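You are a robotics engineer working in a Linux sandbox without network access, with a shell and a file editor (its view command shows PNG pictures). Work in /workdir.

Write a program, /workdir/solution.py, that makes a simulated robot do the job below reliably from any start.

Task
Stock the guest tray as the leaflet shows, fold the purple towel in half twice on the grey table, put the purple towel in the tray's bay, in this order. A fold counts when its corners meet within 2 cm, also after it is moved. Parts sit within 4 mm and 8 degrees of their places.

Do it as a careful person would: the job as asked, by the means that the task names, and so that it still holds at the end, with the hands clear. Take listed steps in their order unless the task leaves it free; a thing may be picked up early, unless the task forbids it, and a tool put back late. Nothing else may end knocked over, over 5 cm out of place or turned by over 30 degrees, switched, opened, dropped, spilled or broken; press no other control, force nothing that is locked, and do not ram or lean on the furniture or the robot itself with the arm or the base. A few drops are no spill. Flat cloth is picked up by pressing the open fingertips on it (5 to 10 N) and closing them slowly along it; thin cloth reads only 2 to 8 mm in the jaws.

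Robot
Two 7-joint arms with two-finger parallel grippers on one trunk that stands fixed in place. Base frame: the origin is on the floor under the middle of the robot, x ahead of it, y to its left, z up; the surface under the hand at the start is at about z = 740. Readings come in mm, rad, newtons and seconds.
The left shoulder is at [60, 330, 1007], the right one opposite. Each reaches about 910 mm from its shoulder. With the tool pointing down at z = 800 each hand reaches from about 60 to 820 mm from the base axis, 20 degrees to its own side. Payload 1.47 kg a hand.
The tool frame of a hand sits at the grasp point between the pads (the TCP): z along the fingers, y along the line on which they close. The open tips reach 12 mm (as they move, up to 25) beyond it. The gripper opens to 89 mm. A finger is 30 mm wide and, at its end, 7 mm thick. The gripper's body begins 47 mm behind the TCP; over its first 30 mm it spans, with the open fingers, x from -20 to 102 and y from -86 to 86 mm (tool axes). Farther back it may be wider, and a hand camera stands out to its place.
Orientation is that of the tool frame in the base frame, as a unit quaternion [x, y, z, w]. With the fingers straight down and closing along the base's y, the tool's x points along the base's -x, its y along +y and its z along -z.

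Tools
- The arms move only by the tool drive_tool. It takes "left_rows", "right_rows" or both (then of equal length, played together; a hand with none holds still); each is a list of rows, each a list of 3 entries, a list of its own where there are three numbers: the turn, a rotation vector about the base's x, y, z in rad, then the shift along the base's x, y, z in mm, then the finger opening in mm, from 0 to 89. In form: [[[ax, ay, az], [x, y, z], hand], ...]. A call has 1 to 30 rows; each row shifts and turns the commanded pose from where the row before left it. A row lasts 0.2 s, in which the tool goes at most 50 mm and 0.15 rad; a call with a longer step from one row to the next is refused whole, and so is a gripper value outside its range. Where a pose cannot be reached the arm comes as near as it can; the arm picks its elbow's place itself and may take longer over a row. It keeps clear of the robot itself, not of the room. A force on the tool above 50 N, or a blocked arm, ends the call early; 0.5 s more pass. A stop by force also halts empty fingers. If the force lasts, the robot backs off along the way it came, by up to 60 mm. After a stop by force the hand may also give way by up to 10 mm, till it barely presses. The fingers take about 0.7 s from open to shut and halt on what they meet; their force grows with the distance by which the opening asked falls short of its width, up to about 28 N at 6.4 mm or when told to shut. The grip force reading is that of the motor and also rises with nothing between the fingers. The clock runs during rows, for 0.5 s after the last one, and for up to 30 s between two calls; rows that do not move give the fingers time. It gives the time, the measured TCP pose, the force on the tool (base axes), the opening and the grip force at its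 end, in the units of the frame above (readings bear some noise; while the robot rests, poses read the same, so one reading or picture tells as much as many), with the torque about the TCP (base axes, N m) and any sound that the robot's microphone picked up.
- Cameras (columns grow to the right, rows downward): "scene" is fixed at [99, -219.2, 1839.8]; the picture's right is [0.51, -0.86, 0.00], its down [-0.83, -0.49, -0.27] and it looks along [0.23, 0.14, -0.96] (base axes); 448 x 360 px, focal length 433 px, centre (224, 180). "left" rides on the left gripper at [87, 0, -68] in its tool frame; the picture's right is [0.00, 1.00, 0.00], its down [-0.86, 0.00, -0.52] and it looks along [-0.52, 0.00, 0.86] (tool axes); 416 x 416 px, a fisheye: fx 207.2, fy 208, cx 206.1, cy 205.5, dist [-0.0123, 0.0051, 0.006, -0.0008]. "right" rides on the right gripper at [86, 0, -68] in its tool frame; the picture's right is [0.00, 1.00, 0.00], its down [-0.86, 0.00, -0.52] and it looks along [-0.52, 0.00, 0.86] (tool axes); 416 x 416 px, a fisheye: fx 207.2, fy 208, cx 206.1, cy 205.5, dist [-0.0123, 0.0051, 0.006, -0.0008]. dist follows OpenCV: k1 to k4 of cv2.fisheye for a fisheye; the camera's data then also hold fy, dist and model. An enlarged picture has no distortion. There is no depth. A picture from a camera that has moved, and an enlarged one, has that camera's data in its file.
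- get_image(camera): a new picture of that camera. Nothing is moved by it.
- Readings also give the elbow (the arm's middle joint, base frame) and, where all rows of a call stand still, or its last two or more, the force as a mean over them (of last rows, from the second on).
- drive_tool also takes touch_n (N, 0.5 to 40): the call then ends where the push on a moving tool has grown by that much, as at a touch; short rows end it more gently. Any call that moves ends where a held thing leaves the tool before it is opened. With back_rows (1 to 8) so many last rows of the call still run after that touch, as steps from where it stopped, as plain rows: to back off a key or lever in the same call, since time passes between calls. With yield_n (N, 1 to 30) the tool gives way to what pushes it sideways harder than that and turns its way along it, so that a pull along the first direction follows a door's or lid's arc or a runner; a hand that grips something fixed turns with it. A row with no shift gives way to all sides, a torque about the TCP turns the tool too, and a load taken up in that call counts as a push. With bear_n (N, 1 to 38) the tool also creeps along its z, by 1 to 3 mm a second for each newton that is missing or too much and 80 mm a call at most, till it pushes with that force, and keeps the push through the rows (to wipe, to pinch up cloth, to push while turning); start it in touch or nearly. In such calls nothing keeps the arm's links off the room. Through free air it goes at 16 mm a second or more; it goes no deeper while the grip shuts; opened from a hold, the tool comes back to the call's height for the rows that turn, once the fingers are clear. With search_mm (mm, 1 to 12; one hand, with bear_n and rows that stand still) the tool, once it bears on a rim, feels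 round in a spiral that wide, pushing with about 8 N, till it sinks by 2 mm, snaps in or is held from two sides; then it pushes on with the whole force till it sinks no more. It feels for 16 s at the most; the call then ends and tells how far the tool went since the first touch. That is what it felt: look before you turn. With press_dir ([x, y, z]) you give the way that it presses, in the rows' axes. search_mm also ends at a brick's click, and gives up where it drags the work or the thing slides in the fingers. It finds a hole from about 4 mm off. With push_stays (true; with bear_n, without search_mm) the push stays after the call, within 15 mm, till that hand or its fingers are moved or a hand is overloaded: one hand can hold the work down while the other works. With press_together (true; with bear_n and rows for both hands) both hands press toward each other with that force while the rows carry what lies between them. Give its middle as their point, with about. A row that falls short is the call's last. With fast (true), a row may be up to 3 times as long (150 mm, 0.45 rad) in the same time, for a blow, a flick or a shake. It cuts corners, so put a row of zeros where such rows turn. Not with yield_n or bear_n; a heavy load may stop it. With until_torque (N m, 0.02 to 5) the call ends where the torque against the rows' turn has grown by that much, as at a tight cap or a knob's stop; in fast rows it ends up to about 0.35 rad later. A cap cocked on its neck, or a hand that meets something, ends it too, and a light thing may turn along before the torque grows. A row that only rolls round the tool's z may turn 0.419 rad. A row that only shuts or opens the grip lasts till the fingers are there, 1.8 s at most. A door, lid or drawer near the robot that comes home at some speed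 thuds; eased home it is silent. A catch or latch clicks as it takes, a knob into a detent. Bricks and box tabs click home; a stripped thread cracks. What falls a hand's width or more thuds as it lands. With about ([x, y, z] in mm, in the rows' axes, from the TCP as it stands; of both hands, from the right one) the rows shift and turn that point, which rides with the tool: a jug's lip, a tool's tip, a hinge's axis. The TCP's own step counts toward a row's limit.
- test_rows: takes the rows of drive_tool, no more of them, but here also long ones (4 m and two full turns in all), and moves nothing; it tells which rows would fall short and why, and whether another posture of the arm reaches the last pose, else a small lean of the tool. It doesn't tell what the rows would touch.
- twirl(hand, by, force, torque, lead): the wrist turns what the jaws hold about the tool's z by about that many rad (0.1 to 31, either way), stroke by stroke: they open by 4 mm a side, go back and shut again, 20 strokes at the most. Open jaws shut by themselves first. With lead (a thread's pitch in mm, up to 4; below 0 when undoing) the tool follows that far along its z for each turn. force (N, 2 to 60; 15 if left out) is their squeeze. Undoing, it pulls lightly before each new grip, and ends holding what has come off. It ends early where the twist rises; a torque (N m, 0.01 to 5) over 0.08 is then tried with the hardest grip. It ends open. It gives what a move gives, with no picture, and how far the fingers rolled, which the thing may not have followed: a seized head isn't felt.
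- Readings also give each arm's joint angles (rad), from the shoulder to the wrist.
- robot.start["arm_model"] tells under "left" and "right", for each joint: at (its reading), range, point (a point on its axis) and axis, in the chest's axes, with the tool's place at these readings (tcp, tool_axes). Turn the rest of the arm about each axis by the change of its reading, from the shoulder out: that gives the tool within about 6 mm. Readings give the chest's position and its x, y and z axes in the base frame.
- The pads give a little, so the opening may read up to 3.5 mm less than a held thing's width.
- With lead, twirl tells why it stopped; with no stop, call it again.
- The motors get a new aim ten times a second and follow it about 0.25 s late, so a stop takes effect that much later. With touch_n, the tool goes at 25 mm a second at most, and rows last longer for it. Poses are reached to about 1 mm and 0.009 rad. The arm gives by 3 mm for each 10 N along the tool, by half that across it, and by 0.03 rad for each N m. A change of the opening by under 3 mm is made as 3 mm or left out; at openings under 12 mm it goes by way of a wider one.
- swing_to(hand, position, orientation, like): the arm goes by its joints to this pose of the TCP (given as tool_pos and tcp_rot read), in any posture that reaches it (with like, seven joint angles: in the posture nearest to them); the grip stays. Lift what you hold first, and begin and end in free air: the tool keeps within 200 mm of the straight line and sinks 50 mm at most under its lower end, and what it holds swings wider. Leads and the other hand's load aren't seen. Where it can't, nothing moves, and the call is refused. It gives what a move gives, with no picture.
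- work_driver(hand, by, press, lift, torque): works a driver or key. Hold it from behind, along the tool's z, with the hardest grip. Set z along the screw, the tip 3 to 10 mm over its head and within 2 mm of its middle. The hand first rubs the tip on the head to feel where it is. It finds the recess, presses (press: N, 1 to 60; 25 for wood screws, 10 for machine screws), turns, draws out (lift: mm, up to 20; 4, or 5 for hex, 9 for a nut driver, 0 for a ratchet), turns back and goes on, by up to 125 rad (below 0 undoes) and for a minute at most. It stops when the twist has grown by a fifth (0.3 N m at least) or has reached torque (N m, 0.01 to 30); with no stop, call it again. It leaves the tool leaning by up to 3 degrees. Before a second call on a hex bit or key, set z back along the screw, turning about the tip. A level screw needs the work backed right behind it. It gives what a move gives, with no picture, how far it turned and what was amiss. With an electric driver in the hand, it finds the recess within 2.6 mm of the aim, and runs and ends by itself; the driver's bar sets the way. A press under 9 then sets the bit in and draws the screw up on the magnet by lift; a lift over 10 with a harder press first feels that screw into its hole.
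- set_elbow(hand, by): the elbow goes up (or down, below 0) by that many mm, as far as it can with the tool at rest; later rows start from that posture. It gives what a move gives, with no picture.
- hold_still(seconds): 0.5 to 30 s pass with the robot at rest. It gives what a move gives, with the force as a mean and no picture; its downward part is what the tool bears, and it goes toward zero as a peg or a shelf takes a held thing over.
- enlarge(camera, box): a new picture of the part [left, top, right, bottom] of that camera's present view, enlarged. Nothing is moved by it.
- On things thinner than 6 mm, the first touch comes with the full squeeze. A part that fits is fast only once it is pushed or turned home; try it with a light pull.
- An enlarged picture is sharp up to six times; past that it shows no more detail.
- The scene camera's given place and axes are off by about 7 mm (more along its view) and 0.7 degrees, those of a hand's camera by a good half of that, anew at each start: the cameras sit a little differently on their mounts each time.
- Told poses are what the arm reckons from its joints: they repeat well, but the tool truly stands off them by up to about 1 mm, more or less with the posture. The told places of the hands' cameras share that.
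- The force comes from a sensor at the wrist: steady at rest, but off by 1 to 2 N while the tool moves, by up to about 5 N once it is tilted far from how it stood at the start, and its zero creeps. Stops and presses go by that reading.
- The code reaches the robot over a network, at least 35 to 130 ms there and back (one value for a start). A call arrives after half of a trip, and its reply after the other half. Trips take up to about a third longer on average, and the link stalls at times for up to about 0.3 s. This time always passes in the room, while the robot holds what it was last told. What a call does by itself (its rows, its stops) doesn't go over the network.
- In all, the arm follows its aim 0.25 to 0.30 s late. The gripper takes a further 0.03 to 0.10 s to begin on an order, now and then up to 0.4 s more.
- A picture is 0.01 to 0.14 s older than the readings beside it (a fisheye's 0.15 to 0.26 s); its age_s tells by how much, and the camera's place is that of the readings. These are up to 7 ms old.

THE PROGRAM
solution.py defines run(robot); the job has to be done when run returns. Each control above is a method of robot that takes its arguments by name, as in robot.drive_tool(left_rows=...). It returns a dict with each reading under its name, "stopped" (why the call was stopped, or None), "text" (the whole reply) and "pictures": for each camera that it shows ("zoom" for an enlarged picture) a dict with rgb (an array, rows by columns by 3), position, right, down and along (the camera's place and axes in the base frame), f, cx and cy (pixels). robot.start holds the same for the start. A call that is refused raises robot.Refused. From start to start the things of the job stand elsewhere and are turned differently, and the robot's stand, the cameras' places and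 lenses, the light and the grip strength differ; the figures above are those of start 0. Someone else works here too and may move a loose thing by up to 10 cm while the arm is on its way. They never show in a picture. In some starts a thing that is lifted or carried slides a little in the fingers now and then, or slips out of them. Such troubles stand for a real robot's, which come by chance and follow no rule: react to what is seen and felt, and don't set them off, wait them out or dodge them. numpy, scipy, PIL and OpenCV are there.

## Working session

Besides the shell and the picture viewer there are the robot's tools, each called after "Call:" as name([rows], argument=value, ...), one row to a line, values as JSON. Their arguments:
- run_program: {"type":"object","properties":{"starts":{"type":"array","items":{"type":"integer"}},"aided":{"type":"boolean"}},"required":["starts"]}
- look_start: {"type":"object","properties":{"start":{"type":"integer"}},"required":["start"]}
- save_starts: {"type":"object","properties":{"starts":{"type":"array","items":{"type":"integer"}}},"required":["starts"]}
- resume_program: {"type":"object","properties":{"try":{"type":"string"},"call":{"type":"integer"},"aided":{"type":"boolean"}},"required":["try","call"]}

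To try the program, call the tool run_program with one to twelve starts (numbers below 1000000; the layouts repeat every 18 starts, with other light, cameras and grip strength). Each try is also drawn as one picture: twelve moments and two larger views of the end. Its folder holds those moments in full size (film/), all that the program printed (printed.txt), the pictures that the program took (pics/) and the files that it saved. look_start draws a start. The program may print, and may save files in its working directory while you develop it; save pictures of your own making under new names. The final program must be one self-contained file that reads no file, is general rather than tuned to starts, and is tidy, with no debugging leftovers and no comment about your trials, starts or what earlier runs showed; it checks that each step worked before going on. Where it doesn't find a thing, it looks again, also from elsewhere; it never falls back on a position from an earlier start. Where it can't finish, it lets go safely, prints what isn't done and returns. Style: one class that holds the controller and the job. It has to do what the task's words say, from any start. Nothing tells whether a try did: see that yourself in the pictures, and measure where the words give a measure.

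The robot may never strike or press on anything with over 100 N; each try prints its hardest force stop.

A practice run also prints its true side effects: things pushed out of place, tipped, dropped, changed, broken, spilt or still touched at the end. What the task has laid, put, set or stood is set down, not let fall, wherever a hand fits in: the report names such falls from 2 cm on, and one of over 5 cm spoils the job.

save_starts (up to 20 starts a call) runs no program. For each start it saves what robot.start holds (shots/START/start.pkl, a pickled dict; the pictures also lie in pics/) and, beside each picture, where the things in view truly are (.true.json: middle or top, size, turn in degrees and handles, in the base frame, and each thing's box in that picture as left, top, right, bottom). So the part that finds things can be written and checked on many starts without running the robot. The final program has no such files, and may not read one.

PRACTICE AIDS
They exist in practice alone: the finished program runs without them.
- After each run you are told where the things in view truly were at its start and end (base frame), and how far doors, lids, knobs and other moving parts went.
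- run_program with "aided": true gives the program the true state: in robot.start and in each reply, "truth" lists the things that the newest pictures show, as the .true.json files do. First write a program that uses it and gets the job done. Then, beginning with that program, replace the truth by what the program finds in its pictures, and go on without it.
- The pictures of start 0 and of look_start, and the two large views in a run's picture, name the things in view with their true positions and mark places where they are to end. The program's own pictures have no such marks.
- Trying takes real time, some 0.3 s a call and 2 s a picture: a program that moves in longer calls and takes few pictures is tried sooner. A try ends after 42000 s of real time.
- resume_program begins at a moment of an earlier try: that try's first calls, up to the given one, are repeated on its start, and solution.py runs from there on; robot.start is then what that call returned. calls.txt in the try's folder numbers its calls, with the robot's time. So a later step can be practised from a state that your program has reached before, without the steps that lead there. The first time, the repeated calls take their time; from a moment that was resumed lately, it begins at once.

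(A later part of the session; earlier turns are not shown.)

```bash
cd /workdir; cat src/a_geometry.py src/b_models.py src/d_plan.py
```

```text
"""Stock the guest tray, fold the purple towel twice and lay it in the tray's bay.

Lengths are in mm and angles in rad. A pose is a 4x4 matrix. Everything is found with the hand
cameras, by fitting the outlines of simple solid models to the edges in their pictures.
"""
from functools import lru_cache
from itertools import permutations, product
from types import SimpleNamespace

import cv2
import numpy as np
from scipy import fft, ndimage
from scipy.spatial.transform import Rotation

TABLE = 740.0
UP = np.array([0.0, 0.0, 1.0])
HANDS = ("left", "right")


# ---------------------------------------------------------------------------------------- geometry

def unit(vector):
    vector = np.asarray(vector, float)
    return vector / (np.linalg.norm(vector, axis=-1, keepdims=True) + 1e-12)


def wrap(angle):
    return (angle + np.pi) % (2 * np.pi) - np.pi


def heading(vector):
    return np.arctan2(vector[1], vector[0])


def turn(vector):
    return Rotation.from_rotvec(vector).as_matrix()


def turn_between(first, second):
    """The rotation vector, in base axes, that takes one pose's orientation to another's."""
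    return Rotation.from_matrix(second[:3, :3] @ first[:3, :3].T).as_rotvec()


def arc_between(first, second):
    """The shortest rotation vector that takes one direction to another."""
    axis = np.cross(first, second)
    return unit(axis) * np.arctan2(np.linalg.norm(axis), first @ second)


def frame(position=(0, 0, 0), rotation=np.eye(3)):
    pose = np.eye(4)
    pose[:3, :3], pose[:3, 3] = rotation, position
    return pose


def shifted(pose, shift):
    return frame(pose[:3, 3] + shift, pose[:3, :3])


def inverse(pose):
    return frame(-pose[:3, 3] @ pose[:3, :3], pose[:3, :3].T)


def outward(pose, points):
    """Points given in a pose's frame, as seen from outside it."""
    return np.asarray(points) @ pose[:3, :3].T + pose[:3, 3]


def inward(pose, points):
    return (np.asarray(points) - pose[:3, 3]) @ pose[:3, :3]


def block(x, y, z, radius=0):
    """An upright box with rounded corners, from its spans: middle, half sizes and radius."""
    spans = np.array([x, y, z], float)
    return np.r_[spans.mean(1), np.ptp(spans, axis=1) / 2, radius]


def box_corners(half):
    return np.array(list(product((-1, 1), repeat=3))) * half


def distance(blocks, points):
    """Signed distance from points to the nearest of some blocks."""
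    out = np.abs(points[..., None, :] - blocks[:, :3]) - blocks[:, 3:6]
    radius = blocks[:, 6]
    x, y, z = out[..., 0] + radius, out[..., 1] + radius, out[..., 2]
    side = np.hypot(np.maximum(x, 0), np.maximum(y, 0)) + np.minimum(np.maximum(x, y), 0) - radius
    return (np.hypot(np.maximum(side, 0), np.maximum(z, 0)) + np.minimum(np.maximum(side, z), 0)).min(-1)


def rim(length, width, z, radius=0, x=0, y=0):
    """The corners of a level rectangle with rounded corners."""
    angles = np.linspace(0, np.pi / 2, 7 if radius else 1)
    points = []
    for quarter, (sx, sy) in enumerate(((1, 1), (-1, 1), (-1, -1), (1, -1))):
        for angle in angles + quarter * np.pi / 2:
            points.append([x + sx * (length / 2 - radius) + radius * np.cos(angle),
                           y + sy * (width / 2 - radius) + radius * np.sin(angle), z])
    return np.array(points)


def circle(radius, z, x=0, y=0):
    return rim(2 * radius, 2 * radius, z, radius, x, y)


def along(corners, spacing):
    """Evenly spaced points on a closed polygon, and its direction at each."""
    steps = np.roll(corners, -1, 0) - corners
    lengths = np.linalg.norm(steps, axis=1)
    ends = np.cumsum(lengths)
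    places = np.arange(spacing / 2, ends[-1], spacing)
    side = np.searchsorted(ends, places)
    directions = unit(steps[side])
    return corners[side] + directions * (places - ends[side] + lengths[side])[:, None], directions


def surface_points(blocks, spacing):
    points = []
    for solid in blocks:
        for z in np.linspace(-solid[5], solid[5], int(2 * solid[5] / spacing) + 2):
            points.append(along(rim(*2 * solid[3:5], solid[2] + z, solid[6], *solid[:2]), spacing / 2)[0])
    return np.concatenate(points)


def fingertip(opening):
    """How far the fingertips reach beyond the TCP."""
    return float(np.interp(opening, [0, 15, 28, 44, 56, 70, 89], [24.6, 25.2, 25.1, 23.7, 22, 18.8, 12.5]))


def gripper_blocks(opening):
    """The gripper, its camera and the wrist, in the tool frame."""
    tip, gap = fingertip(opening), opening / 2
    blocks = [block((-20, 37), (-52, 52), (-150, -47), 15), block((30, 102), (-26, 26), (-112, -47)),
              block((-53, -30), (-25, 25), (-115, -75)), block((-52, 52), (-52, 52), (-290, -140), 50)]
    for side in (-1, 1):
        for wide, thick, near, far in ((15, 8, 0, 10), (15, 12, 10, 30), (16, 20, 30, 40), (19, 30, 40, 52),
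                                       (19, 41, 52, 85)):
            blocks.append(block((-wide, wide), (side * gap, side * (gap + thick)), (tip - far, tip - near)))
    return np.array(blocks)


# ------------------------------------------------------------------------------------------ models

def make_shape(blocks, hulls=(), lines=(), spacing=3.0, halo=1.5, **more):
    """Blocks give the bulk, hulls the silhouette and lines the edges that show from above."""
    blocks = np.array(blocks)
    return SimpleNamespace(blocks=blocks, hulls=[np.concatenate(hull) for hull in hulls], lines=list(lines),
                           half=(np.abs(blocks[:, :3]) + blocks[:, 3:6]).max(0), spacing=spacing, halo=halo, **more)


def make_thing(name, pose):
    return SimpleNamespace(name=name, shape=SHAPES[name], pose=pose, support=0.0, seen=0, rating=0.0)


BOTTLES = ("yellow", "pink", "green")
FLAT = ("dish", "rack", "soap")
ROUND = (*BOTTLES, "mug")
PARTS = (*FLAT, *ROUND)
GROUNDS = ("board", "towel", "tray")
# Ratings above which a thing is taken to be there, and above which there is no need to look further.
SURE, PLAIN = 0.3, 0.48
RINGS = ((87.5, 101.9), (123.1, 61.8), (51.9, 61.8))
SEATS = {"dish": (87.5, -85.7, 28), "rack": (87.5, -85.7, 26.5), "soap": (87.5, -85.7, 45), "mug": (87.5, -5.4, 48)}
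BAY = (-54.5, 0, 7)
SLATS = (-30, -10, 10, 30)
# Hue, its tolerance (both in degrees) and the least saturation, in Lab colours with the table as grey.
COLOURS = {"yellow": (89, 10, 0.45), "pink": (16, 22, 0.2), "green": (136, 20, 0.25), "mug": (-90, 22, 0.1),
           "soap": (69, 8, 0.39), "board": (70, 12, 0.18), "towel": (-48, 16, 0.22), "cream": (70, 60, 0.032)}
TRAY_BLOCKS = [block((-145, 145), (-125, 125), (0, 7)), block((30, 145), (-125, 125), (0, 24.5)),
               block((-145, -139), (-125, 125), (0, 24.5)), block((-145, 30), (119, 125), (0, 24.5)),
               block((-145, 30), (-125, -119), (0, 24.5))]
DECK_LINES = [circle(26.7, 24.6, 87.5, -5.4), rim(90.5, 60.3, 25, 0, 87.5, -85.7), rim(115, 173, 25, 0, 87.5, 38.3),
              *(circle(radius, 25.25, *ring) for ring in RINGS for radius in (20.7, 15.5))]
SHAPES = {
    "fingers": make_shape(
        [block((0, 1), (0, 1), (-99, -98))], spacing=1.5,
        hulls=[[rim(28.8, 6.5, 11.7, 0, -1.1, 49.05 * side), rim(28.8, 9, -12, 0, -1.1, 50.3 * side)] for side in (-1, 1)]),
    "tray": make_shape(TRAY_BLOCKS, [[rim(290, 250, 1), rim(290, 250, 24.5)]], DECK_LINES, halo=-1),
    "deck": make_shape(TRAY_BLOCKS, lines=DECK_LINES),
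    "board": make_shape([block((-150, 150), (-85, 85), (0, 9))], lines=[rim(300, 170, 9)], spacing=6.0, halo=-1),
    "leaflet": make_shape([block((0.5 * z - 3, 200), (-250, 250), (z, z + 30)) for z in range(0, 270, 30)]),
    "walls": make_shape([block((-900, 900), span, (0, 900)) for span in ((15, 500), (-1950, -1470))]),
    "towel": make_shape([block((-173, 173), (-123, 123), (0, 4))], halo=-9),
    "bundle": make_shape([block((-68, 68), (-50, 50), (-50, 50))]),
    "dish": make_shape(
        [block((-42.5, 42.5), (-28, 28), (-9, -6), 8)]
        + [block((-37, 37), (25.4 * side, 28 * side), (-9, 9)) for side in (-1, 1)]
        + [block((39.9 * side, 42.5 * side), (-23, 23), (-9, 9)) for side in (-1, 1)],
        hulls=[[rim(85, 56, 8.6, 8), rim(84, 55, -8, 8)]], lines=[rim(85, 56, 8.6, 8), rim(79.8, 50.8, 9, 6)]),
    "rack": make_shape(
        [block((x - 5, x + 5), (-22, 22), (0, 4.5)) for x in SLATS]
        + [block((-35, 35), (y - 3, y + 3), (-4.5, 0)) for y in (-15, 15)],
        lines=[rim(9.6, 43.8, 4.5, x=x) for x in SLATS]),
    "soap": make_shape(
        [block((-31, 31), (-20, 20), (-7, 7), 8), block((-25, 25), (-14, 14), (-13, 13), 3)],
        hulls=[[rim(45 + 17 * np.cos(a), 23 + 17 * np.cos(a), side * (5 + 8 * np.sin(a)), 0.1 + 8.5 * np.cos(a))
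                for a in np.linspace(0, np.pi / 2, 5) for side in (-1, 1)]]),
    "mug": make_shape(
        [block((-28.3, 28.3), (-28.3, 28.3), (20, 41), 28.3), block((-25, 25), (-25, 25), (-41, 20), 25)],
        hulls=[[circle(28.6, 41), circle(25, -41)]], lines=[circle(28.6, 41), circle(25.5, 41)]),
    **dict.fromkeys(BOTTLES, make_shape(
        [block((-14, 14), (-14, 14), (-41, 22), 14), block((-10, 10), (-10, 10), (22, 41), 10)],
        hulls=[[circle(13, -41), circle(14, -38), circle(14, 21), circle(10.4, 26)],
               [circle(10.3, 27), circle(10.3, 40.6)]],
        lines=[circle(10.3, 40.6)], spacing=2.0)),
}


# ---------------------------------------------------------------------------------------- planning

SHOULDERS = {"left": np.array([60.0, 330, 1007]), "right": np.array([60.0, -330, 1007])}
# Where the tools wait and where they look over the table from, and which way their cameras stand out.
PARKING = {"left": (300, 480, 60), "right": (340, -540, 0)}
SURVEY = {"left": ((400, 330, -90), (363, 400, 0), (363, 230, 0), (363, 60, 0), (400, 140, 90), (400, 350, 90)),
          "right": ((440, -150, 90), (430, -340, 90), (400, -400, 0), (430, -480, -90), (430, -300, -90),
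                    (450, -100, -90))}
PARTS_ZONE = ((410, 240), (230, 400))
TRAY_ZONE = ((430, -400), (260, 340))
TABLE_ZONE = ((430, -20), (260, 660))
# How far below its top a flat part is gripped.
GRIP_DEPTH = {"dish": 10, "rack": 7, "soap": 16}
# The height above the table that the fingertips keep over the rim round a flat part's seat.
TIP_FLOOR = {"dish": 26, "rack": 38.5, "soap": 38.5}
# How far a part may be from its seat, sideways, in height and in angle.
PLAY = {name: np.array([3.2, 4, 0.11] if name in ("rack", "soap") else [4.5, 4.5, 0.12]) for name in PARTS}
# The height above which nothing stands but the leaflet.
CLEAR = TABLE + 108


def pointing_down(position, camera_heading, lean=(0, 0, 0)):
    return frame(position, turn(lean) @ turn(UP * camera_heading) @ np.diag([1.0, -1, -1]))


def bearing(hand, position):
    return heading(position - SHOULDERS[hand])


def posture(hand, pose):
    """A tool's lean, and its swivel, which is 0 when the camera points away from the shoulder."""
    lean = arc_between(-UP, pose[:3, 2])
    return lean, wrap(heading(turn(-lean) @ pose[:3, 0]) - bearing(hand, pose[:3, 3]))


def glide(hand, start, end, count):
    """Poses on a straight line, turning the way round that the wrist allows."""
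    (lean, swivel), (last_lean, last_swivel) = posture(hand, start), posture(hand, end)
    poses = []
    for share in np.linspace(0, 1, count + 1)[1:]:
        position = start[:3, 3] + share * (end - start)[:3, 3]
        poses.append(pointing_down(position, bearing(hand, position) + swivel + share * (last_swivel - swivel),
                                   lean + share * (last_lean - lean)))
    return poses


def backed(pose, by):
    return pose @ frame(UP * -by)


def strain(hand, pose):
    """How awkward a tool pose is for an arm; infinite if it is plainly out of reach."""
    lean, swivel = posture(hand, pose)
    wrist = backed(pose, 250)[:3, 3] - SHOULDERS[hand]
    reach = np.hypot(*wrist[:2])
    if abs(swivel) > 2.75 or reach > 690 or np.linalg.norm(lean) > 1.3:
        return np.inf
    leaning_in = max(0, pose[:2, 2] @ wrist[:2] / reach)
    return ((swivel / 2.4) ** 4 + np.linalg.norm(lean) + 3 * lean @ lean + (max(0, reach - 620) / 50) ** 2
            + leaning_in * max(0, 450 - reach) / 25)


@lru_cache(None)
def gripper_points(opening):
    blocks = gripper_blocks(opening)
    return np.concatenate([surface_points(blocks[:4], 36), surface_points(blocks[4:], 16)])


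def forearm_points(pose):
    """How far to either side the forearm may bulge out above a tool."""
    return backed(pose, 250)[:3, 3] + [[0, 125, 50], [0, -125, 50]]


def gaps(points, things):
    """The distance from each point to the nearest thing, as far as it is under 50 mm."""
    nearest = np.full(len(points), 50.0)
    for thing in things:
        local = inward(thing.pose, points)
        near = (np.abs(local) < thing.shape.half + 50).all(1)
        nearest[near] = np.minimum(nearest[near], distance(thing.shape.blocks, local[near]))
    return nearest


def crowding(pose, opening, things):
    """How little room the gripper has at a pose; infinite if it would touch something."""
    local = gripper_points(round(opening))
    points, allowance = outward(pose, local), 5 * (local[:, 2] < -20)
    if gaps(forearm_points(pose), things).min() < 0:
        return np.inf
    floor = np.minimum(points[:, 2] - TABLE, gaps(points, [thing for thing in things if thing.name in GROUNDS]))
    side = (gaps(points, [thing for thing in things if thing.name not in GROUNDS]) - allowance / 2).min()
    if (floor - allowance).min() < 1 or side < 1.5:
        return np.inf
    return 4 * max(0, 1 - side / 14) ** 2


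def grip(point, closing, down, pitch, width, depth):
    """A tool pose, pitched about its closing line, whose fingers shut on a width and reach past a point."""
    approach = turn(closing * pitch) @ down
    reach = (depth - 15 * abs(np.sin(pitch))) / np.cos(pitch)
    rotation = np.c_[np.cross(closing, approach), closing, approach]
    return frame(point + approach * (reach - fingertip(width)), rotation)


def grips(thing):
    """Ways to take a part as it lies: the tool's pose, the width met, the most room round it and how poor the hold is."""
    pose, half, found = thing.pose, thing.shape.half, []
    if thing.name in FLAT:
        top = outward(pose, UP * half[2])
        for axis, way, aside, pitch, share in product((1, 0), (1, -1), (0, 9, -9), (0, 0.2, -0.2, 0.4, -0.4), (1, 0.7)):
            width, depth = 2 * half[axis], share * GRIP_DEPTH[thing.name]
            if share == 1 or abs(pitch) < 0.3:
                take = grip(top + aside * pose[:3, 1 - axis], way * pose[:3, axis], -pose[:3, 2], pitch, width, depth)
                found.append((take, width, 89 - width, 0.08 * abs(aside) + 8 * abs(pitch) + 8 * (1 - share) + 9 * (width > 76)))
        if thing.name == "rack":
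            found += [(grip(top, way * pose[:3, 0], -pose[:3, 2], 0, 30, 4), 30, 3.5, 9) for way in (1, -1)]
    elif pose[2, 2] > 0.7:
        point, width = outward(pose, UP * (26 if thing.name == "mug" else 14)), 2 * half[0]
        for yaw, pitch in product(np.radians(np.arange(0, 360, 15)), (0, 0.4, -0.4)):
            closing = unit(np.cross(pose[:3, 2], turn(UP * yaw)[0]))
            found.append((grip(point, closing, -pose[:3, 2], pitch, width, 11 + 12 * abs(pitch)), width, 16, 0))
    else:
        point, width = outward(pose, UP * 8), 2 * half[0]
        for pitch, way, roll in product((-0.35, 0, 0.35, 0.6, 0.8, 1.0), (1, -1), (0, 0.3, -0.3)):
            down = turn(pose[:3, 2] * roll) @ -UP
            closing, depth = way * unit(np.cross(pose[:3, 2], down)), min(half[0] - 3.5, 20) - 20 * abs(roll)
            found.append((grip(point, closing, down, way * pitch, width, depth), width, 16, 25 * abs(roll)))
    return found


def turns_of(name, pose, alike=True):
    """A pose turned about its upright; if alike, only as the part's symmetry makes it look the same."""
    step = 180 if alike and name in FLAT else 15
    return [pose @ frame(rotation=turn(UP * yaw)) for yaw in np.radians(np.arange(0, 360, step))]


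def nearest_turn(name, goal, pose):
    """Of the poses that a part's symmetry makes the same as a goal, the one nearest to a pose."""
    if name in FLAT:
        return min(turns_of(name, goal), key=lambda each: np.linalg.norm(turn_between(pose, each)))
    return frame(goal[:3, 3], turn(arc_between(pose[:3, 2], goal[:3, 2])) @ pose[:3, :3])


def misfit(name, pose, goal):
    """How far a part is from a goal, sideways, in height and in angle, its symmetry set aside."""
    error = (pose - goal)[:3, 3]
    angle = np.linalg.norm(turn_between(pose, nearest_turn(name, goal, pose)))
    return np.array([np.hypot(*error[:2]), abs(error[2]), angle])


def free_spots(name, things, shunned):
    """A few standing poses for a part on clear ground that both hands reach, the best first.

    shunned gives poses to stay away from, each with a distance.
    """
    half = SHAPES[name].half
    under = circle(np.hypot(*half[:2]) + 4, TABLE + 15)
    standing = [thing for thing in things if thing.name not in ("board", "towel")]
    rated, spots = [], []
    for x, y in product(range(330, 511, 15), range(-150, 261, 15)):
        heights = ground_height(under + [x, y, 0], things) - TABLE
        room = gaps(under + [x, y, 0], standing).min()
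        reach = max(np.hypot(x - shoulder[0], y - shoulder[1]) for shoulder in SHOULDERS.values())
        if np.ptp(heights) < (5 if name in FLAT else 1) and heights.max() < 10 and room > 10 and reach < 660:
            cost = (np.ptp(heights) / 2 + (heights.max() == 4) * (1 if name in FLAT else 3) + (50 - room) / 10
                    + np.hypot(x - 390, y - 60) / 120)
            rated.append((cost, (x, y, TABLE + heights.max() + half[2])))
    for _, place in sorted(rated):
        if len(spots) < 4 and all(np.linalg.norm(pose[:3, 3] - place) > apart for pose, apart in shunned):
            spots.append(frame(place))
            shunned = [*shunned, (spots[-1], 50)]
    return spots


def placings(plan, place, others, direct):
    """Ways to set down in its seat, or at a free spot, what a hand holds as planned, the best first.

    A round part that is held too squarely from the side to be stood up is laid down again.
    """
    options, goals, extra = [], turns_of(plan.name, place, direct), 0 if direct else 4
    if direct and plan.name in FLAT:
        others = [other for other in others if other.name not in FLAT]
    if not direct and plan.name in ROUND and plan.hold[2, 2] > -0.3:
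        lying = levelled(plan.name, frame(place[:3, 3], pointing_down(UP, 0)[:3, :3] @ plan.hold[:3, :3]), others)
        goals, extra = [frame(lying[:3, 3], goal[:3, :3] @ lying[:3, :3]) for goal in goals], 14
    for goal in sorted(goals, key=lambda goal: strain(plan.hand, goal @ inverse(plan.hold)))[:16]:
        put = goal @ inverse(plan.hold)
        cost = strain(plan.hand, put) + 0.15 * abs(posture(plan.hand, put)[1] - posture(plan.hand, plan.take)[1])
        if np.isfinite(cost):
            cost += crowding(shifted(put, UP * 3), plan.width + plan.slack / 2, others)
        if np.isfinite(cost):
            cost += plan.cost + extra
            options.append(SimpleNamespace(**{**vars(plan), "cost": cost, "goal": goal, "put": put, "direct": direct}))
    return sorted(options, key=lambda option: option.cost)


def takings(hand, thing, others):
    """Ways for a hand to take a part, the best first."""
    options, grounds = [], [other for other in others if other.name in GROUNDS]
    for take, width, room, cost in grips(thing):
        cost += strain(hand, take)
        if np.isfinite(cost):
            cost, slack = min((cost + crowding(take, width + slack, others) + (16 - slack) / 6, slack)
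                              for slack in {min(16, room), min(10, room)})
        if np.isfinite(cost) and np.isfinite(crowding(shifted(take, UP), width, grounds)):
            options.append(SimpleNamespace(name=thing.name, hand=hand, cost=cost, take=take, width=width, slack=slack,
                                           hold=inverse(take) @ thing.pose))
    return sorted(options, key=lambda option: option.cost)


def raised(pose, plan=None):
    """A tool pose, lifted if need be until the gripper and what it holds pass over everything."""
    points = gripper_points(50)
    if plan:
        points = np.r_[points, outward(plan.hold, box_corners(SHAPES[plan.name].half))]
    return shifted(pose, UP * max(0, CLEAR - outward(pose, points)[:, 2].min()))


def route(hand, start, end, plan=None):
    """Poses that lead up, across and down from one pose to another."""
    across = glide(hand, raised(start, plan), raised(end, plan), 5)
    return [raised(pose, plan) for pose in (start, *across)] + [end]
```

```bash
cd /workdir; cat src/c_vision.py src/d_find.py
```

```text
# ------------------------------------------------------------------------------------------ vision

# How far the shift and the turn of a free thing, and of one that rests level, may be from a guess.
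FREE_DOUBT = (9, 9, 5, 0.1, 0.1, 0.3)
LEVEL_DOUBT = (9, 9, 0.01, 1e-4, 1e-4, 0.3)


def eye_pose(view):
    return view.tool @ view.camera.correction @ view.mount


def project(view, points):
    """Pixel places of points; those behind the camera land far outside the picture."""
    x, y, z = np.moveaxis(inward(eye_pose(view), points), -1, 0)
    if view.fisheye is None:
        scale = 1 / np.maximum(z, 1e-3)
    else:
        off = np.hypot(x, y) + 1e-9
        angle = np.minimum(np.arctan2(off, z), 1.6)
        square, (k1, k2, k3, k4) = angle * angle, view.fisheye
        scale = angle * (1 + square * (k1 + square * (k2 + square * (k3 + square * k4)))) / off
    return np.stack([x * scale, y * scale], -1) * view.focal + view.centre


def sample(image, pixels):
    places = np.clip(pixels - 0.5, -9, 999).astype(np.float32)
    return cv2.remap(image, places, None, cv2.INTER_LINEAR)


def make_view(picture, camera, tool, opening):
    """A picture with its camera, in Lab colours, and the part of it that shows the room."""
    axes = Rotation.from_matrix(np.array([picture[name] for name in ("right", "down", "along")]).T).as_matrix()
    view = SimpleNamespace(mount=inverse(tool) @ frame(picture["position"], axes), camera=camera, tool=tool,
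                           focal=np.array([picture["f"], picture.get("fy", picture["f"])]),
                           centre=np.array([picture["cx"], picture["cy"]]),
                           fisheye=np.array(picture["dist"]) if picture.get("model") else None)
    rgb = cv2.GaussianBlur(np.asarray(picture["rgb"], np.float32), (0, 0), 0.7)
    rows, columns = np.indices(rgb.shape[:2])
    room = np.ones(rgb.shape[:2], np.uint8)
    if view.fisheye is not None:
        room[np.hypot(columns - view.centre[0], rows - view.centre[1]) > 1.07 * view.focal[0]] = 0
        room[rows > view.centre[1] + 0.6 * view.focal[1]] = 0
    for solid in (block((-60, 38), (-52, 52), (-48, -46)), *gripper_blocks(opening)[4:]):
        corners = solid[:3] + box_corners(solid[3:6] + 1)
        pixels = np.clip(project(view, outward(tool, corners)), -9999, 9999)
        cv2.fillConvexPoly(room, cv2.convexHull(pixels.astype(np.int32)), 0)
    view.room = cv2.erode(room, np.ones((5, 5), np.uint8), borderValue=0).astype(np.float32)
    if camera.grey is None:
        camera.grey = table_grey(view, rgb)
    view.rgb = rgb * (0.55 / camera.grey)
    view.lab = cv2.cvtColor(np.clip(view.rgb * 0.75, 0, 1), cv2.COLOR_RGB2Lab)
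    view.exposed = ((view.lab[..., 0] > 5) & (rgb.max(2) < 240)).astype(np.float32)
    view.colours = {}
    return view


def table_grey(view, rgb):
    """The colour of the grey table in a wide picture: the commonest of its pale colours."""
    ground = ground_grid(eye_pose(view)[:2, 3], 260, 5, TABLE)
    pixels = project(view, ground)
    colours = sample(rgb, pixels)[sample(view.room, pixels) > 0.5]
    pale = colours[(np.ptp(colours, axis=1) < 0.27 * colours.max(1)) & (colours.max(1) > 60)]
    pale = pale[pale.sum(1) >= np.percentile(pale.sum(1), 35)]
    return np.median(pale, 0).astype(np.float32)


def ground_grid(middle, reach, cell, z):
    """A level grid of points; x grows with the column and y with the row."""
    x, y = np.meshgrid(*(at + np.arange(-far, far + cell / 2, cell) for at, far in zip(middle, np.ones(2) * reach)))
    return np.stack([x, y, np.full_like(x, z, float)], -1)


def outline(shape, eye):
    """Points and directions of the edges that a shape shows to an eye in its own frame."""
    loops = [line for line in shape.lines if eye[2] > line[0, 2] + 5 or not shape.hulls]
    for hull in shape.hulls:
        rays = hull - eye
        ahead = unit(rays.mean(0))
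        right = unit(np.cross(ahead, [0.31, 0.55, 0.13]))
        flat = rays @ np.c_[right, np.cross(ahead, right)] / np.maximum(rays @ ahead, 1)[:, None]
        loops.append(hull[cv2.convexHull(flat.astype(np.float32), returnPoints=False)[:, 0]])
    points, directions = zip(*(along(loop, shape.spacing) for loop in loops))
    return np.concatenate(points), np.concatenate(directions)


def in_sight(view, points, thing, others):
    """Which points on a thing are hidden neither by the gripper, nor by itself or others."""
    seen = sample(view.room, project(view, points)[None])[0] > 0.5
    eye = eye_pose(view)[:3, 3]
    rays = points[:, None] + unit(eye - points)[:, None] * np.r_[2.5, 5, 8:130:7][:, None]
    for other in [thing] + [other for other in others if other is not thing]:
        local = inward(other.pose, rays[seen])
        near = (np.abs(local) < other.shape.half + 3).all(-1)
        hidden = np.zeros(near.shape, bool)
        hidden[near] = distance(other.shape.blocks, local[near]) < (-0.7 if other is thing else other.shape.halo)
        seen[seen] = ~hidden.any(1)
    return seen


def match_edges(view, thing, others, reach):
    """For each visible point of a thing's outline, the likeliest edge within reach in a picture.

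    Gives the points, the growth of their image offset per mm, that offset and the edge's clearness.
    """
    points, directions = outline(thing.shape, inward(thing.pose, eye_pose(view)[:3, 3]))
    points, directions = outward(thing.pose, points), directions @ thing.pose[:3, :3].T
    seen = in_sight(view, points, thing, others)
    if seen.sum() < 8:
        return None
    points, directions = points[seen], directions[seen]
    pixels = project(view, points)
    slopes = project(view, points[:, None] + np.eye(3)) - pixels[:, None]
    tangents = unit(np.einsum("ni,nij->nj", directions, slopes))
    normals = tangents[:, ::-1] * [-1, 1]
    growth = np.einsum("nij,nj->ni", slopes, normals)
    span = max(2.0, reach * np.median(np.linalg.norm(growth, axis=1)))
    steps = np.arange(-np.ceil(span) - 2, np.ceil(span) + 3)
    strips = [sample(view.lab, (pixels + side * tangents)[:, None] + normals[:, None] * steps[:, None])
              for side in (-1.5, 0, 1.5)]
    across = np.linalg.norm(np.gradient(sum(strips) / 3, axis=1), axis=2)
    lengthwise = np.linalg.norm(strips[2] - strips[0], axis=2) / 3
    before, middle, after = across[:, :-2], across[:, 1:-1], across[:, 2:]
    strength = np.maximum(middle - 1.5 * lengthwise[:, 1:-1], 0) ** 2
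    clearness = strength / (strength + 0.8 ** 2) * ((middle >= before) & (middle > after))
    best = np.argmax(clearness * middle ** 0.3 * np.exp(-2 * (steps[1:-1] / span) ** 2), axis=1)
    before, middle, after, clearness = (v[np.arange(len(best)), best] for v in (before, middle, after, clearness))
    offset = steps[1:-1][best] + np.clip((after - before) / (2 * (2 * middle - before - after) + 1e-6), -1, 1)
    return points, growth, offset, clearness


def fit(things, views, others=(), reaches=(5, 3, 2, 1.2, 1), doubt=FREE_DOUBT, axes=np.eye(3), camera=None):
    """Move things until their outlines lie on the edges in the views, and rate each by its support.

    doubt tells how far shift and turn, in the given axes, may depart from the first guess. With a
    camera, the place of that camera on its hand is found too.
    """
    size = 6 * len(things) + 6
    stiffness = np.diag(1 / np.r_[np.tile(doubt, len(things)), np.ones(6)] ** 2)
    frames = np.kron(np.eye(size // 3), axes)
    stiffness = frames @ stiffness @ frames.T
    if camera:
        stiffness[-6:, -6:] = camera.stiffness
    gone = np.zeros(size)
    for reach in reaches:
        equations, offsets, weights, spans = [], [], [], []
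        for index, thing in enumerate(things):
            support = count = 0
            for view in views:
                matches = match_edges(view, thing, others, reach)
                if matches is None:
                    continue
                points, growth, offset, clearness = matches
                scale = np.linalg.norm(growth, axis=1)
                noise = np.hypot(0.4, 0.2 * scale)
                rows = np.zeros((len(points), size))
                rows[:, 6 * index:6 * index + 6] = np.c_[growth, np.cross(points - thing.pose[:3, 3], growth)]
                if view.camera is camera:
                    local = growth @ view.tool[:3, :3]
                    rows[:, -6:] = -np.c_[local, np.cross(inward(view.tool, points), local)]
                equations.append(rows / noise[:, None])
                offsets.append(offset / noise)
                weights.append(clearness / 6)
                spans.append(np.maximum(1, reach * scale / noise / 3))
                support += np.sum(clearness * np.exp(-(offset / noise / 2.5) ** 2))
                count += len(points)
            thing.support, thing.seen = support / (count + 15), count
        if not equations:
            return None
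        equations, offsets, weights, spans = map(np.concatenate, (equations, offsets, weights, spans))
        step = np.zeros(size)
        for tighten in (2, 1, 1, 1):
            weighted = equations.T * (weights / (1 + ((equations @ step - offsets) / spans / tighten) ** 2))
            firmness = weighted @ equations + stiffness
            step = np.linalg.solve(firmness, weighted @ offsets - stiffness @ gone)
        gone += step
        for thing, move in zip(things, step.reshape(-1, 6)):
            thing.pose = frame(thing.pose[:3, 3] + move[:3], turn(move[3:]) @ thing.pose[:3, :3])
        if camera:
            camera.correction = frame(step[-6:-3], turn(step[-3:])) @ camera.correction
    return firmness[-6:, -6:]


def calibrate_on_fingers(views):
    """Find a camera's place from its open fingers, which alone stay dark in all its wide pictures."""
    view = SimpleNamespace(**vars(views[0]))
    camera = view.camera
    lightness = np.minimum(np.max([each.lab[..., 0] for each in views], 0), 30)
    view.lab, view.room = np.dstack([lightness] * 3), np.ones_like(view.room)
    fingers = make_thing("fingers", view.tool)
    camera.stiffness = np.diag(1 / np.array([6, 4, 6, 0.002, 0.002, 0.003]) ** 2)
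    firmness = fit([fingers], [view], reaches=(14, 10, 7, 5, 3, 2, 1), doubt=[1e-4] * 3 + [1e-6] * 3, camera=camera)
    if fingers.support > 0.35:
        camera.stiffness = 4 * firmness
    else:
        camera.correction = np.eye(4)


def colour_map(view, name):
    """How much each pixel has the colour of a thing, from 0 to 1."""
    if name not in view.colours:
        hue, tolerance, saturation = COLOURS[name]
        light, a, b = np.moveaxis(view.lab, -1, 0)
        off = np.abs(wrap(np.arctan2(b, a) - np.radians(hue))) / np.radians(tolerance)
        vivid = np.hypot(a, b) / (light + 16) / saturation
        share = np.clip(2.5 - 2 * off, 0, 1) * np.clip(5 * vivid - 4.5, 0, 1) * (light > 4)
        view.colours[name] = share.astype(np.float32)
    return view.colours[name]


def mosaic(views, name, ground):
    """How much the points of a grid have the colour of a thing, as a mean over views."""
    total, count = 0, 0.2
    for view in views:
        pixels = project(view, ground)
        room = sample(view.room, pixels)
        total, count = total + room * sample(colour_map(view, name), pixels), count + room
    return total / count


def peaks(scores, count, apart):
    """Layer, row and column of the best few separate maxima in a stack of score maps."""
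    best, found = scores.max(0), []
    for _ in range(count):
        row, column = np.unravel_index(best.argmax(), best.shape)
        found.append((scores[:, row, column].argmax(), row, column))
        best[max(row - apart, 0):row + apart + 1, max(column - apart, 0):column + apart + 1] = -9
    return found


def spectra(stencils, shape):
    """Fourier transforms that slide centred stencils over a map of some shape."""
    half = stencils.shape[1] // 2
    padded = np.zeros((len(stencils), *(fft.next_fast_len(side + half + 1) for side in shape)), np.complex64)
    padded[:, :2 * half + 1, :2 * half + 1] = stencils
    return fft.fft2(np.roll(padded, (-half, -half), (1, 2))).conj()


def slide(transforms, field):
    spectrum = fft.fft2(field.astype(np.complex64), transforms.shape[1:])
    return np.array([fft.ifft2(spectrum * each)[:len(field), :field.shape[1]].real for each in transforms])


def outline_scores(points, directions, views, ground, yaws):
    """How well a level outline, at each yaw and place of a grid, meets edges that run its way."""
    cell = ground[0, 1, 0] - ground[0, 0, 0]
    size = int(np.linalg.norm(points[:, :2], axis=1).max() / cell) + 2
    stencils = np.zeros((len(yaws), 2 * size + 1, 2 * size + 1), np.complex64)
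    for stencil, spin in zip(stencils, np.exp(1j * yaws)):
        places = (points[:, 0] + 1j * points[:, 1]) * spin / cell + size * (1 + 1j)
        normals = 1j * (directions[:, 0] + 1j * directions[:, 1]) * spin
        np.add.at(stencil, (np.rint(places.imag).astype(int), np.rint(places.real).astype(int)), normals ** 2)
    transforms = spectra(stencils / len(points), ground.shape[:2])
    scores, cover = np.zeros((len(yaws), *ground.shape[:2]), np.float32), 0.7
    for view in views:
        pixels = project(view, ground)
        weight = sample(view.room, pixels) * np.clip(2.2 * unit(eye_pose(view)[:3, 3] - ground)[..., 2] - 0.9, 0, 1)
        down, across = np.gradient(sample(view.lab, pixels), axis=(0, 1))
        field = ((across + 1j * down) ** 2).sum(2)
        field = ndimage.gaussian_filter(field / (np.abs(field) + 1.2 ** 2) * weight, 0.7)
        for score, match in zip(scores, slide(transforms, field)):
            score += 0.25 * match + 0.75 * cv2.dilate(match, np.ones((5, 5), np.uint8))
        cover = cover + ndimage.uniform_filter(weight, size)
    return scores / cover.astype(np.float32)


def beside(thing, points, margin):
    """Which points lie off the ground that a level thing covers."""
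    return (np.abs(inward(thing.pose, points)) > thing.shape.half + margin)[..., :2].any(-1)


def outline_guesses(name, views, zone, others):
    """Level poses within a zone at which a flat thing's outline shows."""
    shape = SHAPES[name]
    points, directions = outline(shape, np.array([0, 0, 5000.0]))
    top = 5 if name == "soap" else points[:, 2].max()
    middle = (points.max(0) + points.min(0)) * [0.5, 0.5, 0] + UP * top
    large = name in ("tray", "board")
    yaws = np.radians(np.arange(0, 360 if name == "tray" else 180, 3 if large else 6))
    ground = ground_grid(*zone, 3 if large else 2, TABLE + top)
    if not large:
        heights = ground_height(ground.reshape(-1, 3), others).reshape(ground.shape[:2])
        ground[..., 2] += shape.half[2] + np.maximum(heights - TABLE, 7)
    scores = outline_scores(points - middle, directions, views, ground, yaws)
    if name in COLOURS:
        scores *= 0.2 + ndimage.uniform_filter(mosaic(views, name, ground), int(shape.half[1] / 2))
    for thing in others:
        if thing.name == "leaflet":
            scores *= inward(thing.pose, ground)[..., 0] < -12
        elif thing.name == "tray" and large:
            scores *= beside(thing, ground, 10)
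    return [frame(ground[row, column], turn(UP * yaws[layer])) @ frame(-middle)
            for layer, row, column in peaks(scores, 3, 10)]


def colour_guesses(name, views, zone):
    """Standing and lying poses within a zone that would fill a round thing with its colour."""
    radius = SHAPES[name].half[0]
    standing = np.mean([mosaic(views, name, ground_grid(*zone, 2, TABLE + z)) for z in (25, 45, 65, 85)], 0)
    ground = ground_grid(*zone, 2, TABLE + 4 + radius)
    flat = mosaic(views, name, ground)
    guesses = [frame([*ground[row, column, :2], TABLE + 48])
               for _, row, column in peaks(cv2.GaussianBlur(standing, (0, 0), radius / 4)[None], 2, 12)
               if standing[row, column] > 0.25]
    yaws = np.radians(np.arange(0, 180, 7.5))
    stencils = np.array([(np.abs(ground_grid((0, 0), 50, 2, 0) @ turn(UP * yaw)) < [41, radius, 1]).all(2)
                         for yaw in yaws])
    scores = slide(spectra(stencils / stencils.sum((1, 2), keepdims=True), flat.shape), flat)
    for layer, row, column in peaks(scores, 2, 25):
        if scores[layer, row, column] > 0.3:
            guesses += [frame(ground[row, column], turn(UP * yaws[layer]) @ turn([0, way * np.pi / 2, 0]))
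                        for way in (-1, 1)]
    return guesses


def colour_share(thing, colour, views, others):
    """The share of a thing's visible outside that has a colour, glare and deep shade left aside."""
    hits = count = 0
    for view in views:
        points, _ = outline(thing.shape, inward(thing.pose, eye_pose(view)[:3, 3]))
        points = outward(thing.pose, points)
        points = points[in_sight(view, points, thing, others)]
        if len(points):
            inside = project(view, 0.75 * points + 0.25 * thing.pose[:3, 3])[None]
            hits += sample(colour_map(view, colour) * view.exposed, inside).sum()
            count += sample(view.exposed, inside).sum()
    return (hits + 2) / (count + 5)


def rating(thing, views, others):
    """How well a fitted thing agrees with the views; above SURE it is taken to be there."""
    share = colour_share(thing, thing.name, views, others) if thing.name in COLOURS else 1
    if thing.name == "dish":
        share = 1 - colour_share(thing, "board", views, others)
    return thing.support * min(1, share / 0.6)


def refit(name, pose, views, others, reaches=(7, 5, 3, 2, 1.2), **options):
    """A thing fitted to the views from a first guess, with its rating."""
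    thing, others = make_thing(name, pose), [other for other in others if other.name != name]
    options.setdefault("doubt", FREE_DOUBT if name in PARTS else LEVEL_DOUBT)
    fit([thing], views, others, reaches, **options)
    thing.rating = rating(thing, views, others)
    return thing


def refit_expected(name, pose, views, others, departures, **options):
    """Like refit, for a part that is expected close to a pose but may have made one of some departures."""
    expected = refit(name, pose, views, others, (3, 2, 1.2, 1), **options)
    departed = best_of(refit(name, departure @ pose, views, others, **options) for departure in departures)
    return departed if departed.rating > 1.12 * expected.rating else expected


def ground_height(points, things):
    """The height of the table, or of the board, towel or tray on it, under each of some points."""
    heights = np.full(len(points), TABLE)
    for ground in (thing for thing in things if thing.name in GROUNDS):
        for solid in ground.shape.blocks:
            over = (np.abs(inward(ground.pose, points) - solid[:3]) < solid[3:6])[:, :2].all(1)
            heights[over] = np.maximum(heights[over], TABLE + solid[2] + solid[5])
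    return heights


def levelled(name, pose, others):
    """The nearest pose in which a part rests level on the ground under its middle."""
    axis, half = pose[:3, 2], SHAPES[name].half
    standing = abs(axis[2]) > 0.7
    rotation = turn(arc_between(axis, UP * np.sign(axis[2]) if standing else unit(axis * [1, 1, 0]))) @ pose[:3, :3]
    height = ground_height(pose[None, :3, 3], others)[0] + (half[2] if standing else half[0] - 3 * (name == "mug"))
    return frame([*pose[:2, 3], height], rotation)


def refit_resting(name, pose, views, others):
    """Like refit, but a part is tried both level and leaning, as it does over the board's edge."""
    tries = [refit(name, pose, views, others)]
    level = levelled(name, tries[0].pose, others)
    if name in FLAT:
        tries += [refit(name, level @ frame(rotation=turn(lean)), views, others)
                  for lean in ([0.22, 0, 0], [-0.22, 0, 0], [0, 0.22, 0], [0, -0.22, 0])]
    best = best_of(tries)
    resting = refit(name, level, views, others, doubt=LEVEL_DOUBT)
    if resting.rating > 0.88 * best.rating:
        return resting
    points = outward(best.pose, surface_points(best.shape.blocks, 8))
    sunk = (ground_height(points, [other for other in others if other.name != "tray"]) - points[:, 2]).max()
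    best.pose = shifted(best.pose, UP * np.clip(sunk - 1, 0, 4))
    return best


def best_of(things):
    return max(things, key=lambda thing: thing.rating)


def find(name, views, zone, others, hints=()):
    """A thing as found within a zone (middle and reach) or at one of some likely poses; see its rating."""
    if name in ROUND:
        guesses = [levelled(name, guess, others) for guess in colour_guesses(name, views, zone)]
    else:
        guesses = outline_guesses(name, views, zone, others)
    found = [refit(name, guess, views, others) for guess in guesses] or [make_thing(name, frame([*zone[0], TABLE]))]
    best = refit_resting(name, best_of(found).pose, views, others) if name in PARTS else best_of(found)
    return best_of([best, *(refit(name, hint, views, others) for hint in hints)])


def find_seats(tray, views):
    """Where the leaflet puts each part, in the tray's frame; a bottle goes into the ring of its colour."""
    def agreement(rings):
        return sum(mosaic(views, name, outward(tray.pose, circle(18, 25, *ring))[None]).mean()
                   for name, ring in zip(BOTTLES, rings))
    rings = max(permutations(RINGS), key=agreement)
    places = {**SEATS, **{name: (*ring, 48) for name, ring in zip(BOTTLES, rings)}}
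    return {name: frame(place) for name, place in places.items()}


def find_leaflet(views, tray):
    """The leaflet, from where its cream and brown paper begins behind the other things."""
    ground, yaws = ground_grid((660, -100), (140, 520), 4, TABLE + 2), np.radians(np.arange(-20, 21, 2.0))
    paper = np.maximum(mosaic(views, "cream", ground), mosaic(views, "board", ground)) * beside(tray, ground, 30)
    x, y, _ = np.moveaxis(np.array([ground_grid((0, 0), 272, 4, 0) @ turn(UP * yaw) for yaw in yaws]), -1, 0)
    stencils = 2.0 * ((x > 2) & (x < 40) & (np.abs(y) < 210)) - ((np.abs(x) < 40) & (np.abs(y) < 250))
    layer, row, column = peaks(slide(spectra(stencils, paper.shape), paper), 1, 1)[0]
    return make_thing("leaflet", frame([*ground[row, column, :2], TABLE], turn(UP * yaws[layer])))


def find_walls(views):
    """The walls beside the table, from where its grey gives way to cream on the left."""
    ground, surplus = ground_grid((500, 580), (160, 180), 4, TABLE), 0
    for view in views:
        pixels = project(view, ground)
        surplus = surplus + (sample(view.room, pixels) * (sample(colour_map(view, "cream"), pixels) - 0.6)).sum(1)
    return make_thing("walls", frame([500, ground[np.cumsum(surplus).argmin(), 0, 1], TABLE]))


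def find_brink(views):
    """The x of the table's near edge, where the dark floor gives way to it."""
    ground = ground_grid((260, -100), (120, 400), 2, TABLE)
    total, count = 0, 0.1
    for view in views:
        pixels = project(view, ground)
        room = sample(view.room, pixels)
        total, count = total + room * sample(view.lab[..., 0], pixels), count + room
    light = np.median(total / count, 0)
    rise = np.diff(light[:-10]).argmax()
    return ground[0, rise + (light[rise:] > 0.9 * light[rise + 8]).argmax(), 0]


def find_towel(views, height, yaw=None):
    """The towel with its size and corners (near left, near right, far right, far left), or None."""
    ground = ground_grid((450, -100), (300, 600), 2, TABLE + height)
    purple = cv2.morphologyEx((mosaic(views, "towel", ground) > 0.5).astype(np.uint8), cv2.MORPH_OPEN, np.ones((3, 3)))
    joined = cv2.morphologyEx(purple, cv2.MORPH_CLOSE, np.ones((23, 23)))
    borders, _ = cv2.findContours(joined, cv2.RETR_EXTERNAL, cv2.CHAIN_APPROX_NONE)
    border = max(borders, key=cv2.contourArea, default=None)
    if border is None or cv2.contourArea(border) < 800:
        return None
    points = ground[border[:, 0, 1], border[:, 0, 0]]
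    yaw = wrap(4 * np.radians(cv2.minAreaRect(border)[2])) / 4 if yaw is None else yaw
    axes = frame(rotation=turn(UP * yaw))
    local, corners = inward(axes, points), []
    for diagonal in np.array([[-1, 1, 0], [-1, -1, 0], [1, -1, 0], [1, 1, 0]]):
        corner = local[(local @ diagonal).argmax()].copy()
        inside = (corner - local) * diagonal
        for axis in (0, 1):
            edge = (inside[:, axis] < 12) & (np.abs(inside[:, 1 - axis] - 32) < 20)
            corner[axis] = local[edge, axis].mean() if edge.any() else corner[axis]
        corners.append(corner - 1.5 * diagonal)
    corners = outward(axes, corners)
    ahead = corners[2] + corners[3] - corners[0] - corners[1]
    towel = make_thing("towel", frame([*corners.mean(0)[:2], TABLE], turn(UP * heading(ahead))))
    towel.corners, towel.border = corners, points
    towel.size = np.ptp(inward(towel.pose, points), axis=0)[:2] - 4
    towel.rating = 4 * cv2.contourArea(border) / np.prod(towel.size + 4)
    return towel


def towel_misfit(towel, views, height):
    """How long a stretch shows ground just inside the towel's known border, or purple just outside it."""
    diagonals = np.sign(inward(towel.pose, towel.corners))[:, :2] @ towel.pose[:3, :2].T
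    inner, outer = (along(towel.corners * [1, 1, 0] + margin * diagonals, 4)[0] + UP * TABLE for margin in (-12, 12))
    stretch = 0
    for view in views:
        bare, purple = view.room * (colour_map(view, "towel") < 0.3), view.room * (colour_map(view, "towel") > 0.7)
        stretch += 4 * sample(bare, project(view, inner + UP * height / 3)[None]).sum()
        stretch += 4 * sample(purple, project(view, outer + [[UP * 0], [UP * height]])).min(0).sum()
    return stretch
```

```bash
cd /workdir; python3 sm.py 041; python3 sm.py 040; grep -n -B8 -A14 "left the tool" runs/041_start2/out.txt | cut -c1-190 | head -60
```

```text
 17 [-1,0.5] | 2,8 -7,9 | w16/5N w29/14N | F 0,7 2,10 7,0 t34 S12 | D 0,7 3,9 7,-2 t34 S12 !!ellow')
 12 [-1,0.5] | 4,10 -6,14 | w15/7N w26/10N | F 2,10 5,11 7,3 t34 S13 | D 2,10 5,11 7,3 t33 S13 !!ellow')
  8 [-1,0.5] | -1,7 -8,9 | w16/6N w26/8N | F -1,7 0,7 1,-6 t37 S14 | D -1,6 0,7 1,-7 t36 S14 !!ellow')
 10 [-1,0] | -1,4 -8,9 | w16/5N w26/7N | F -2,3 0,8 1,-6 t36 S16 | D -1,2 0,8 1,-8 t37 S18 !!ellow')
 11 [-1,0] | 1,6 -8,9 | w13/4N w22/6N | F 0,5 0,9 4,-2 t35 S13 | D 0,5 0,10 3,-3 t35 S14 !!ellow')
 35 [-1,0] | 2,7 -6,8 | w17/6N w28/9N | F 2,6 3,14 3,0 t37 S15 | D 1,7 2,11 4,-4 t38 S16 !!ellow')
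  1 [1,0.5] | 3,8 -7,12 | w16/5N w28/10N | F 2,6 1,9 4,0 t32 S11 | D 1,8 0,10 5,-2 t34 S14 !!ellow')
  0 [1,0.5] | 4,8 -5,8 | w15/3N w26/10N | F 2,8 6,13 8,2 t35 S15 | D 1,9 5,13 9,0 t36 S14 !!ellow')
 13 [1,0.5] | 1,8 -8,11 | w15/5N w27/7N | F 0,7 5,12 9,2 t33 S13 | D 0,8 5,13 9,2 t33 S14 !!ellow')
 14 [1,1] | 2,10 -7,11 | w15/4N w26/9N | F 1,10 1,12 3,2 t33 S12 | D 1,10 1,12 4,1 t33 S12 !!ellow')
  2 [1,1] | 0,6 -7,8 | w15/7N w13/4N w26/10N | F 0,6 0,16 2,4 t39 S17 | D 0,6 -1,10 0,-5 t40 S15 !!r('stopped in row 6 (right hand): the held thing left the  !!ellow')
  3 [1,1] | 67,7 49,8 | w15/3N w26/10N | F 6,11 -5,0 1,-1 t36 S17 | D 7,11 -5,1 1,-7 t35 S20 !!ellow')
 12 [36,14] | 4,8 -5,9 | w14/3N w15/27N w18/26N | D 3,8 3,14 7,6 t34 S15 hang 59,37,38,32
  1 [50,14] | 2,8 -5,10 | w16/6N w22/20N w22/21N | D 1,7 2,13 5,2 t35 S13 hang 92,98,101,89
 14 [43,14] | 4,9 -5,13 | w15/4N w14/28N w62/26N | D 3,9 9,13 11,3 t35 S16 hang 12,27,50,48
 10 [43,14] | -0,5 -3,6 | w15/5N w23/20N w25/20N | D -1,4 -3,21 -5,11 t36 S22 hang 37,42,48,37
  3 [36,14] | 67,5 51,7 | w13/1N w27/14N w27/15N | D 7,8 0,24 0,20 t32 S24 hang 48,44,56,53
  0 [36,0] | 7,8 -5,10 | w8/15N w22/26N w26/26N | D 6,7 9,17 11,9 t34 S20 hang 53,52,56,48
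  2 [36,0] | -1,6 -0,6 | w8/27N w15/28N w10/25N | D 0,7 -7,12 0,0 t36 S14 hang 9,13,19,24
 35 [50,14] | 3,8 -6,9 | w13/2N w27/6N w26/3N | D 3,7 6,22 6,11 t34 S24 hang 77,75,71,59
 17 [50,0] | 3,10 -7,13 | w12/19N w14/18N w13/21N | D 2,11 11,16 15,7 t34 S20 hang 27,29,28,41
  8 [43,0] | -1,6 -8,9 | w8/21N w13/24N w19/24N | D 0,6 -3,20 1,10 t35 S20 hang 157,92,97,84
 11 [50,0] | 1,8 -7,10 | w12/24N w26/9N w26/8N | D 2,8 7,17 12,10 t37 S19 hang 77,80,82,69
 13 [43,0] | 6,8 -11,9 | w8/24N w18/26N w16/28N | D 4,7 -1,13 7,6 t39 S14 hang 134,129,133,114 !!r('stopped in row 1 (left hand): the arm was blocked (fore
16- look_at_towel  [t61 c36 cpu3]
17-    pic18 towel [307.7 -80.2 740. ] yaw -0 r0.96 size [140.4 249.8] c0 err [-2.1  8.2] HALF left [ 0.  6. 11.] right [-7.  8. 11.] top 18
18- fold_left  [t66 c40 cpu3]
19-  pinch 60 2 [t69 c41 cpu3]
20-    stretch 0
21-    hold [(15.2, 7.0, 770)]
22-    PEEK pinched w15.2 tips    8 -86   4 |  -69 113   3 | -69 119  14 | -55-117  36 | -39-129   3 | mid [15. -3.  7.] top 36
23-    force 7.0
24:      stop: stopped in row 6 (right hand): the held thing left the tool; the comma
25:  !! TROUBLE RuntimeError('stopped in row 6 (right hand): the held thing left the tool; the commanded pose is now the measured one')
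26- let_go left [t83 c47 cpu4]
27- let_go right [t84 c48 cpu4]
28- look_at_towel  [t85 c49 cpu4]
29-  swing left [t91 c51 cpu4]
30-    pic22 towel [308.6 -82.4 740. ] yaw -0 r0.98 size [140.3 248.1] c0 err [-1.5  7.8] HALF left [ 0.  6. 11.] right [-5.  7.  9.] top 15
31- fold_left  [t96 c55 cpu4]
32-  pinch 60 2 [t99 c56 cpu4]
33-    stretch 0
34-    hold [(13.2, 4.0, 770)]
35-    PEEK pinched w13.2 tips    7 -83   5 |  -70 114   3 | -70 120  13 | -57-113  40 | -39-125   8 | mid [14. -2.  8.] top 40
36-    force 4.0
37-    hold [(12.8, 1.9, 791)]
38-  release 68 14 [t114 c62 cpu4]
39-FOLDED   0,  0, 3   0,  6, 8   0, 16,13   2,  4,26 top 39 SPREAD 17 at [239.  32.] 1deg
```

```bash
cd /workdir; sed -n '/def release/,/def fold_left/p' src_v4/f_job.py; cat dev/t25.py; cat dev/ed.py
```

```text
    def release(self, sides, direction, lean, opening, floor):
        """Open the jaws backward from their foremost fingers, above a floor, and lift them off the towel."""
        paths = {}
        openings = np.linspace(max(self.width(hand) for hand in sides), opening, 7)[1:]
        for hand, side in sides.items():
            tip = self.fingertip_place(hand, direction)
            paths[hand] = [pinching([*tip[:2], max(tip[2], TABLE + floor + (each + 7) * np.sin(lean))],
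                                    direction, side, lean, each) for each in openings]
        if self.drive(paths, openings, awaited="left the tool"):
            self.drive({hand: path[-1:] * 3 for hand, path in paths.items()}, opening, step=15)
        self.load = None
        self.drive({hand: [shifted(self.pose(hand), UP * 90)] for hand in sides}, step=25)

    def turn_over(self, ends, direction, leans, rise):
        """Lead the pinched edge in an arc to where each hand's end and camera's side are given."""
        paths = {}
        for hand, (end, side) in ends.items():
            start = backed(self.pose(hand), -fingertip(0))[:3, 3]
            paths[hand] = [pinching(start + (end - start) * (1 - np.cos(angle)) / 2 + UP * rise * np.sin(angle),
                                    direction, side, np.interp(angle, (0, np.pi), leans))
                           for angle in np.linspace(0, np.pi, 11)[1:]]
        self.drive(paths, step=30)

    def fold_near(self):
        """Lay the far edge on the near one, with both hands."""
        towel = self.things["towel"]
        near_left, near_right, far_right, far_left = towel.corners
        ahead, left = towel.pose[:3, 0], towel.pose[:3, 1]
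        self.pinch({"left": (far_left - 25 * left - 35 * ahead, -1),
                    "right": (far_right + 25 * left - 35 * ahead, 1)}, -ahead, 35, 0, 1)
        self.turn_over({"left": (at_height(near_left - 15 * left + 43 * ahead, 17), -1),
                        "right": (at_height(near_right + 35 * left + 43 * ahead, 17), 1)}, -ahead, (0, -0.1), 95)
        self.check_hold(HANDS, 1)
        self.release({"left": 1, "right": -1}, ahead, 0.1, 47, 7)
        towel.pose = shifted(towel.pose, -ahead * towel.size[0] / 4)

    def fold_left(self):
exec(open('/workdir/dev/crop.py').read())
ims=[]
for a in sys.argv[1:]:
    r,ks=a.split(':'); D=views('runs/'+r)
    for k in ks.split(','):
        d=D[int(k)]; ims.append(np.clip(crop(d,d['truth']['purple towel']['centre'],125,300)*1.4,0,255).astype('u1'))
show(ims,4,1)
def sub(f,a,b):
    s=open(f).read(); assert s.count(a)==1,(f,a,s.count(a)); open(f,'w').write(s.replace(a,b))
def between(f,a,b,new):
    s=open(f).read(); i=s.index(a); j=s.index(b,i); open(f,'w').write(s[:i]+new+s[j:])
A,B,C,D,P,E,F=['/workdir/src/'+n+'.py' for n in 'a_geometry b_models c_vision d_find d_plan e_cloth f_job'.split()]
```

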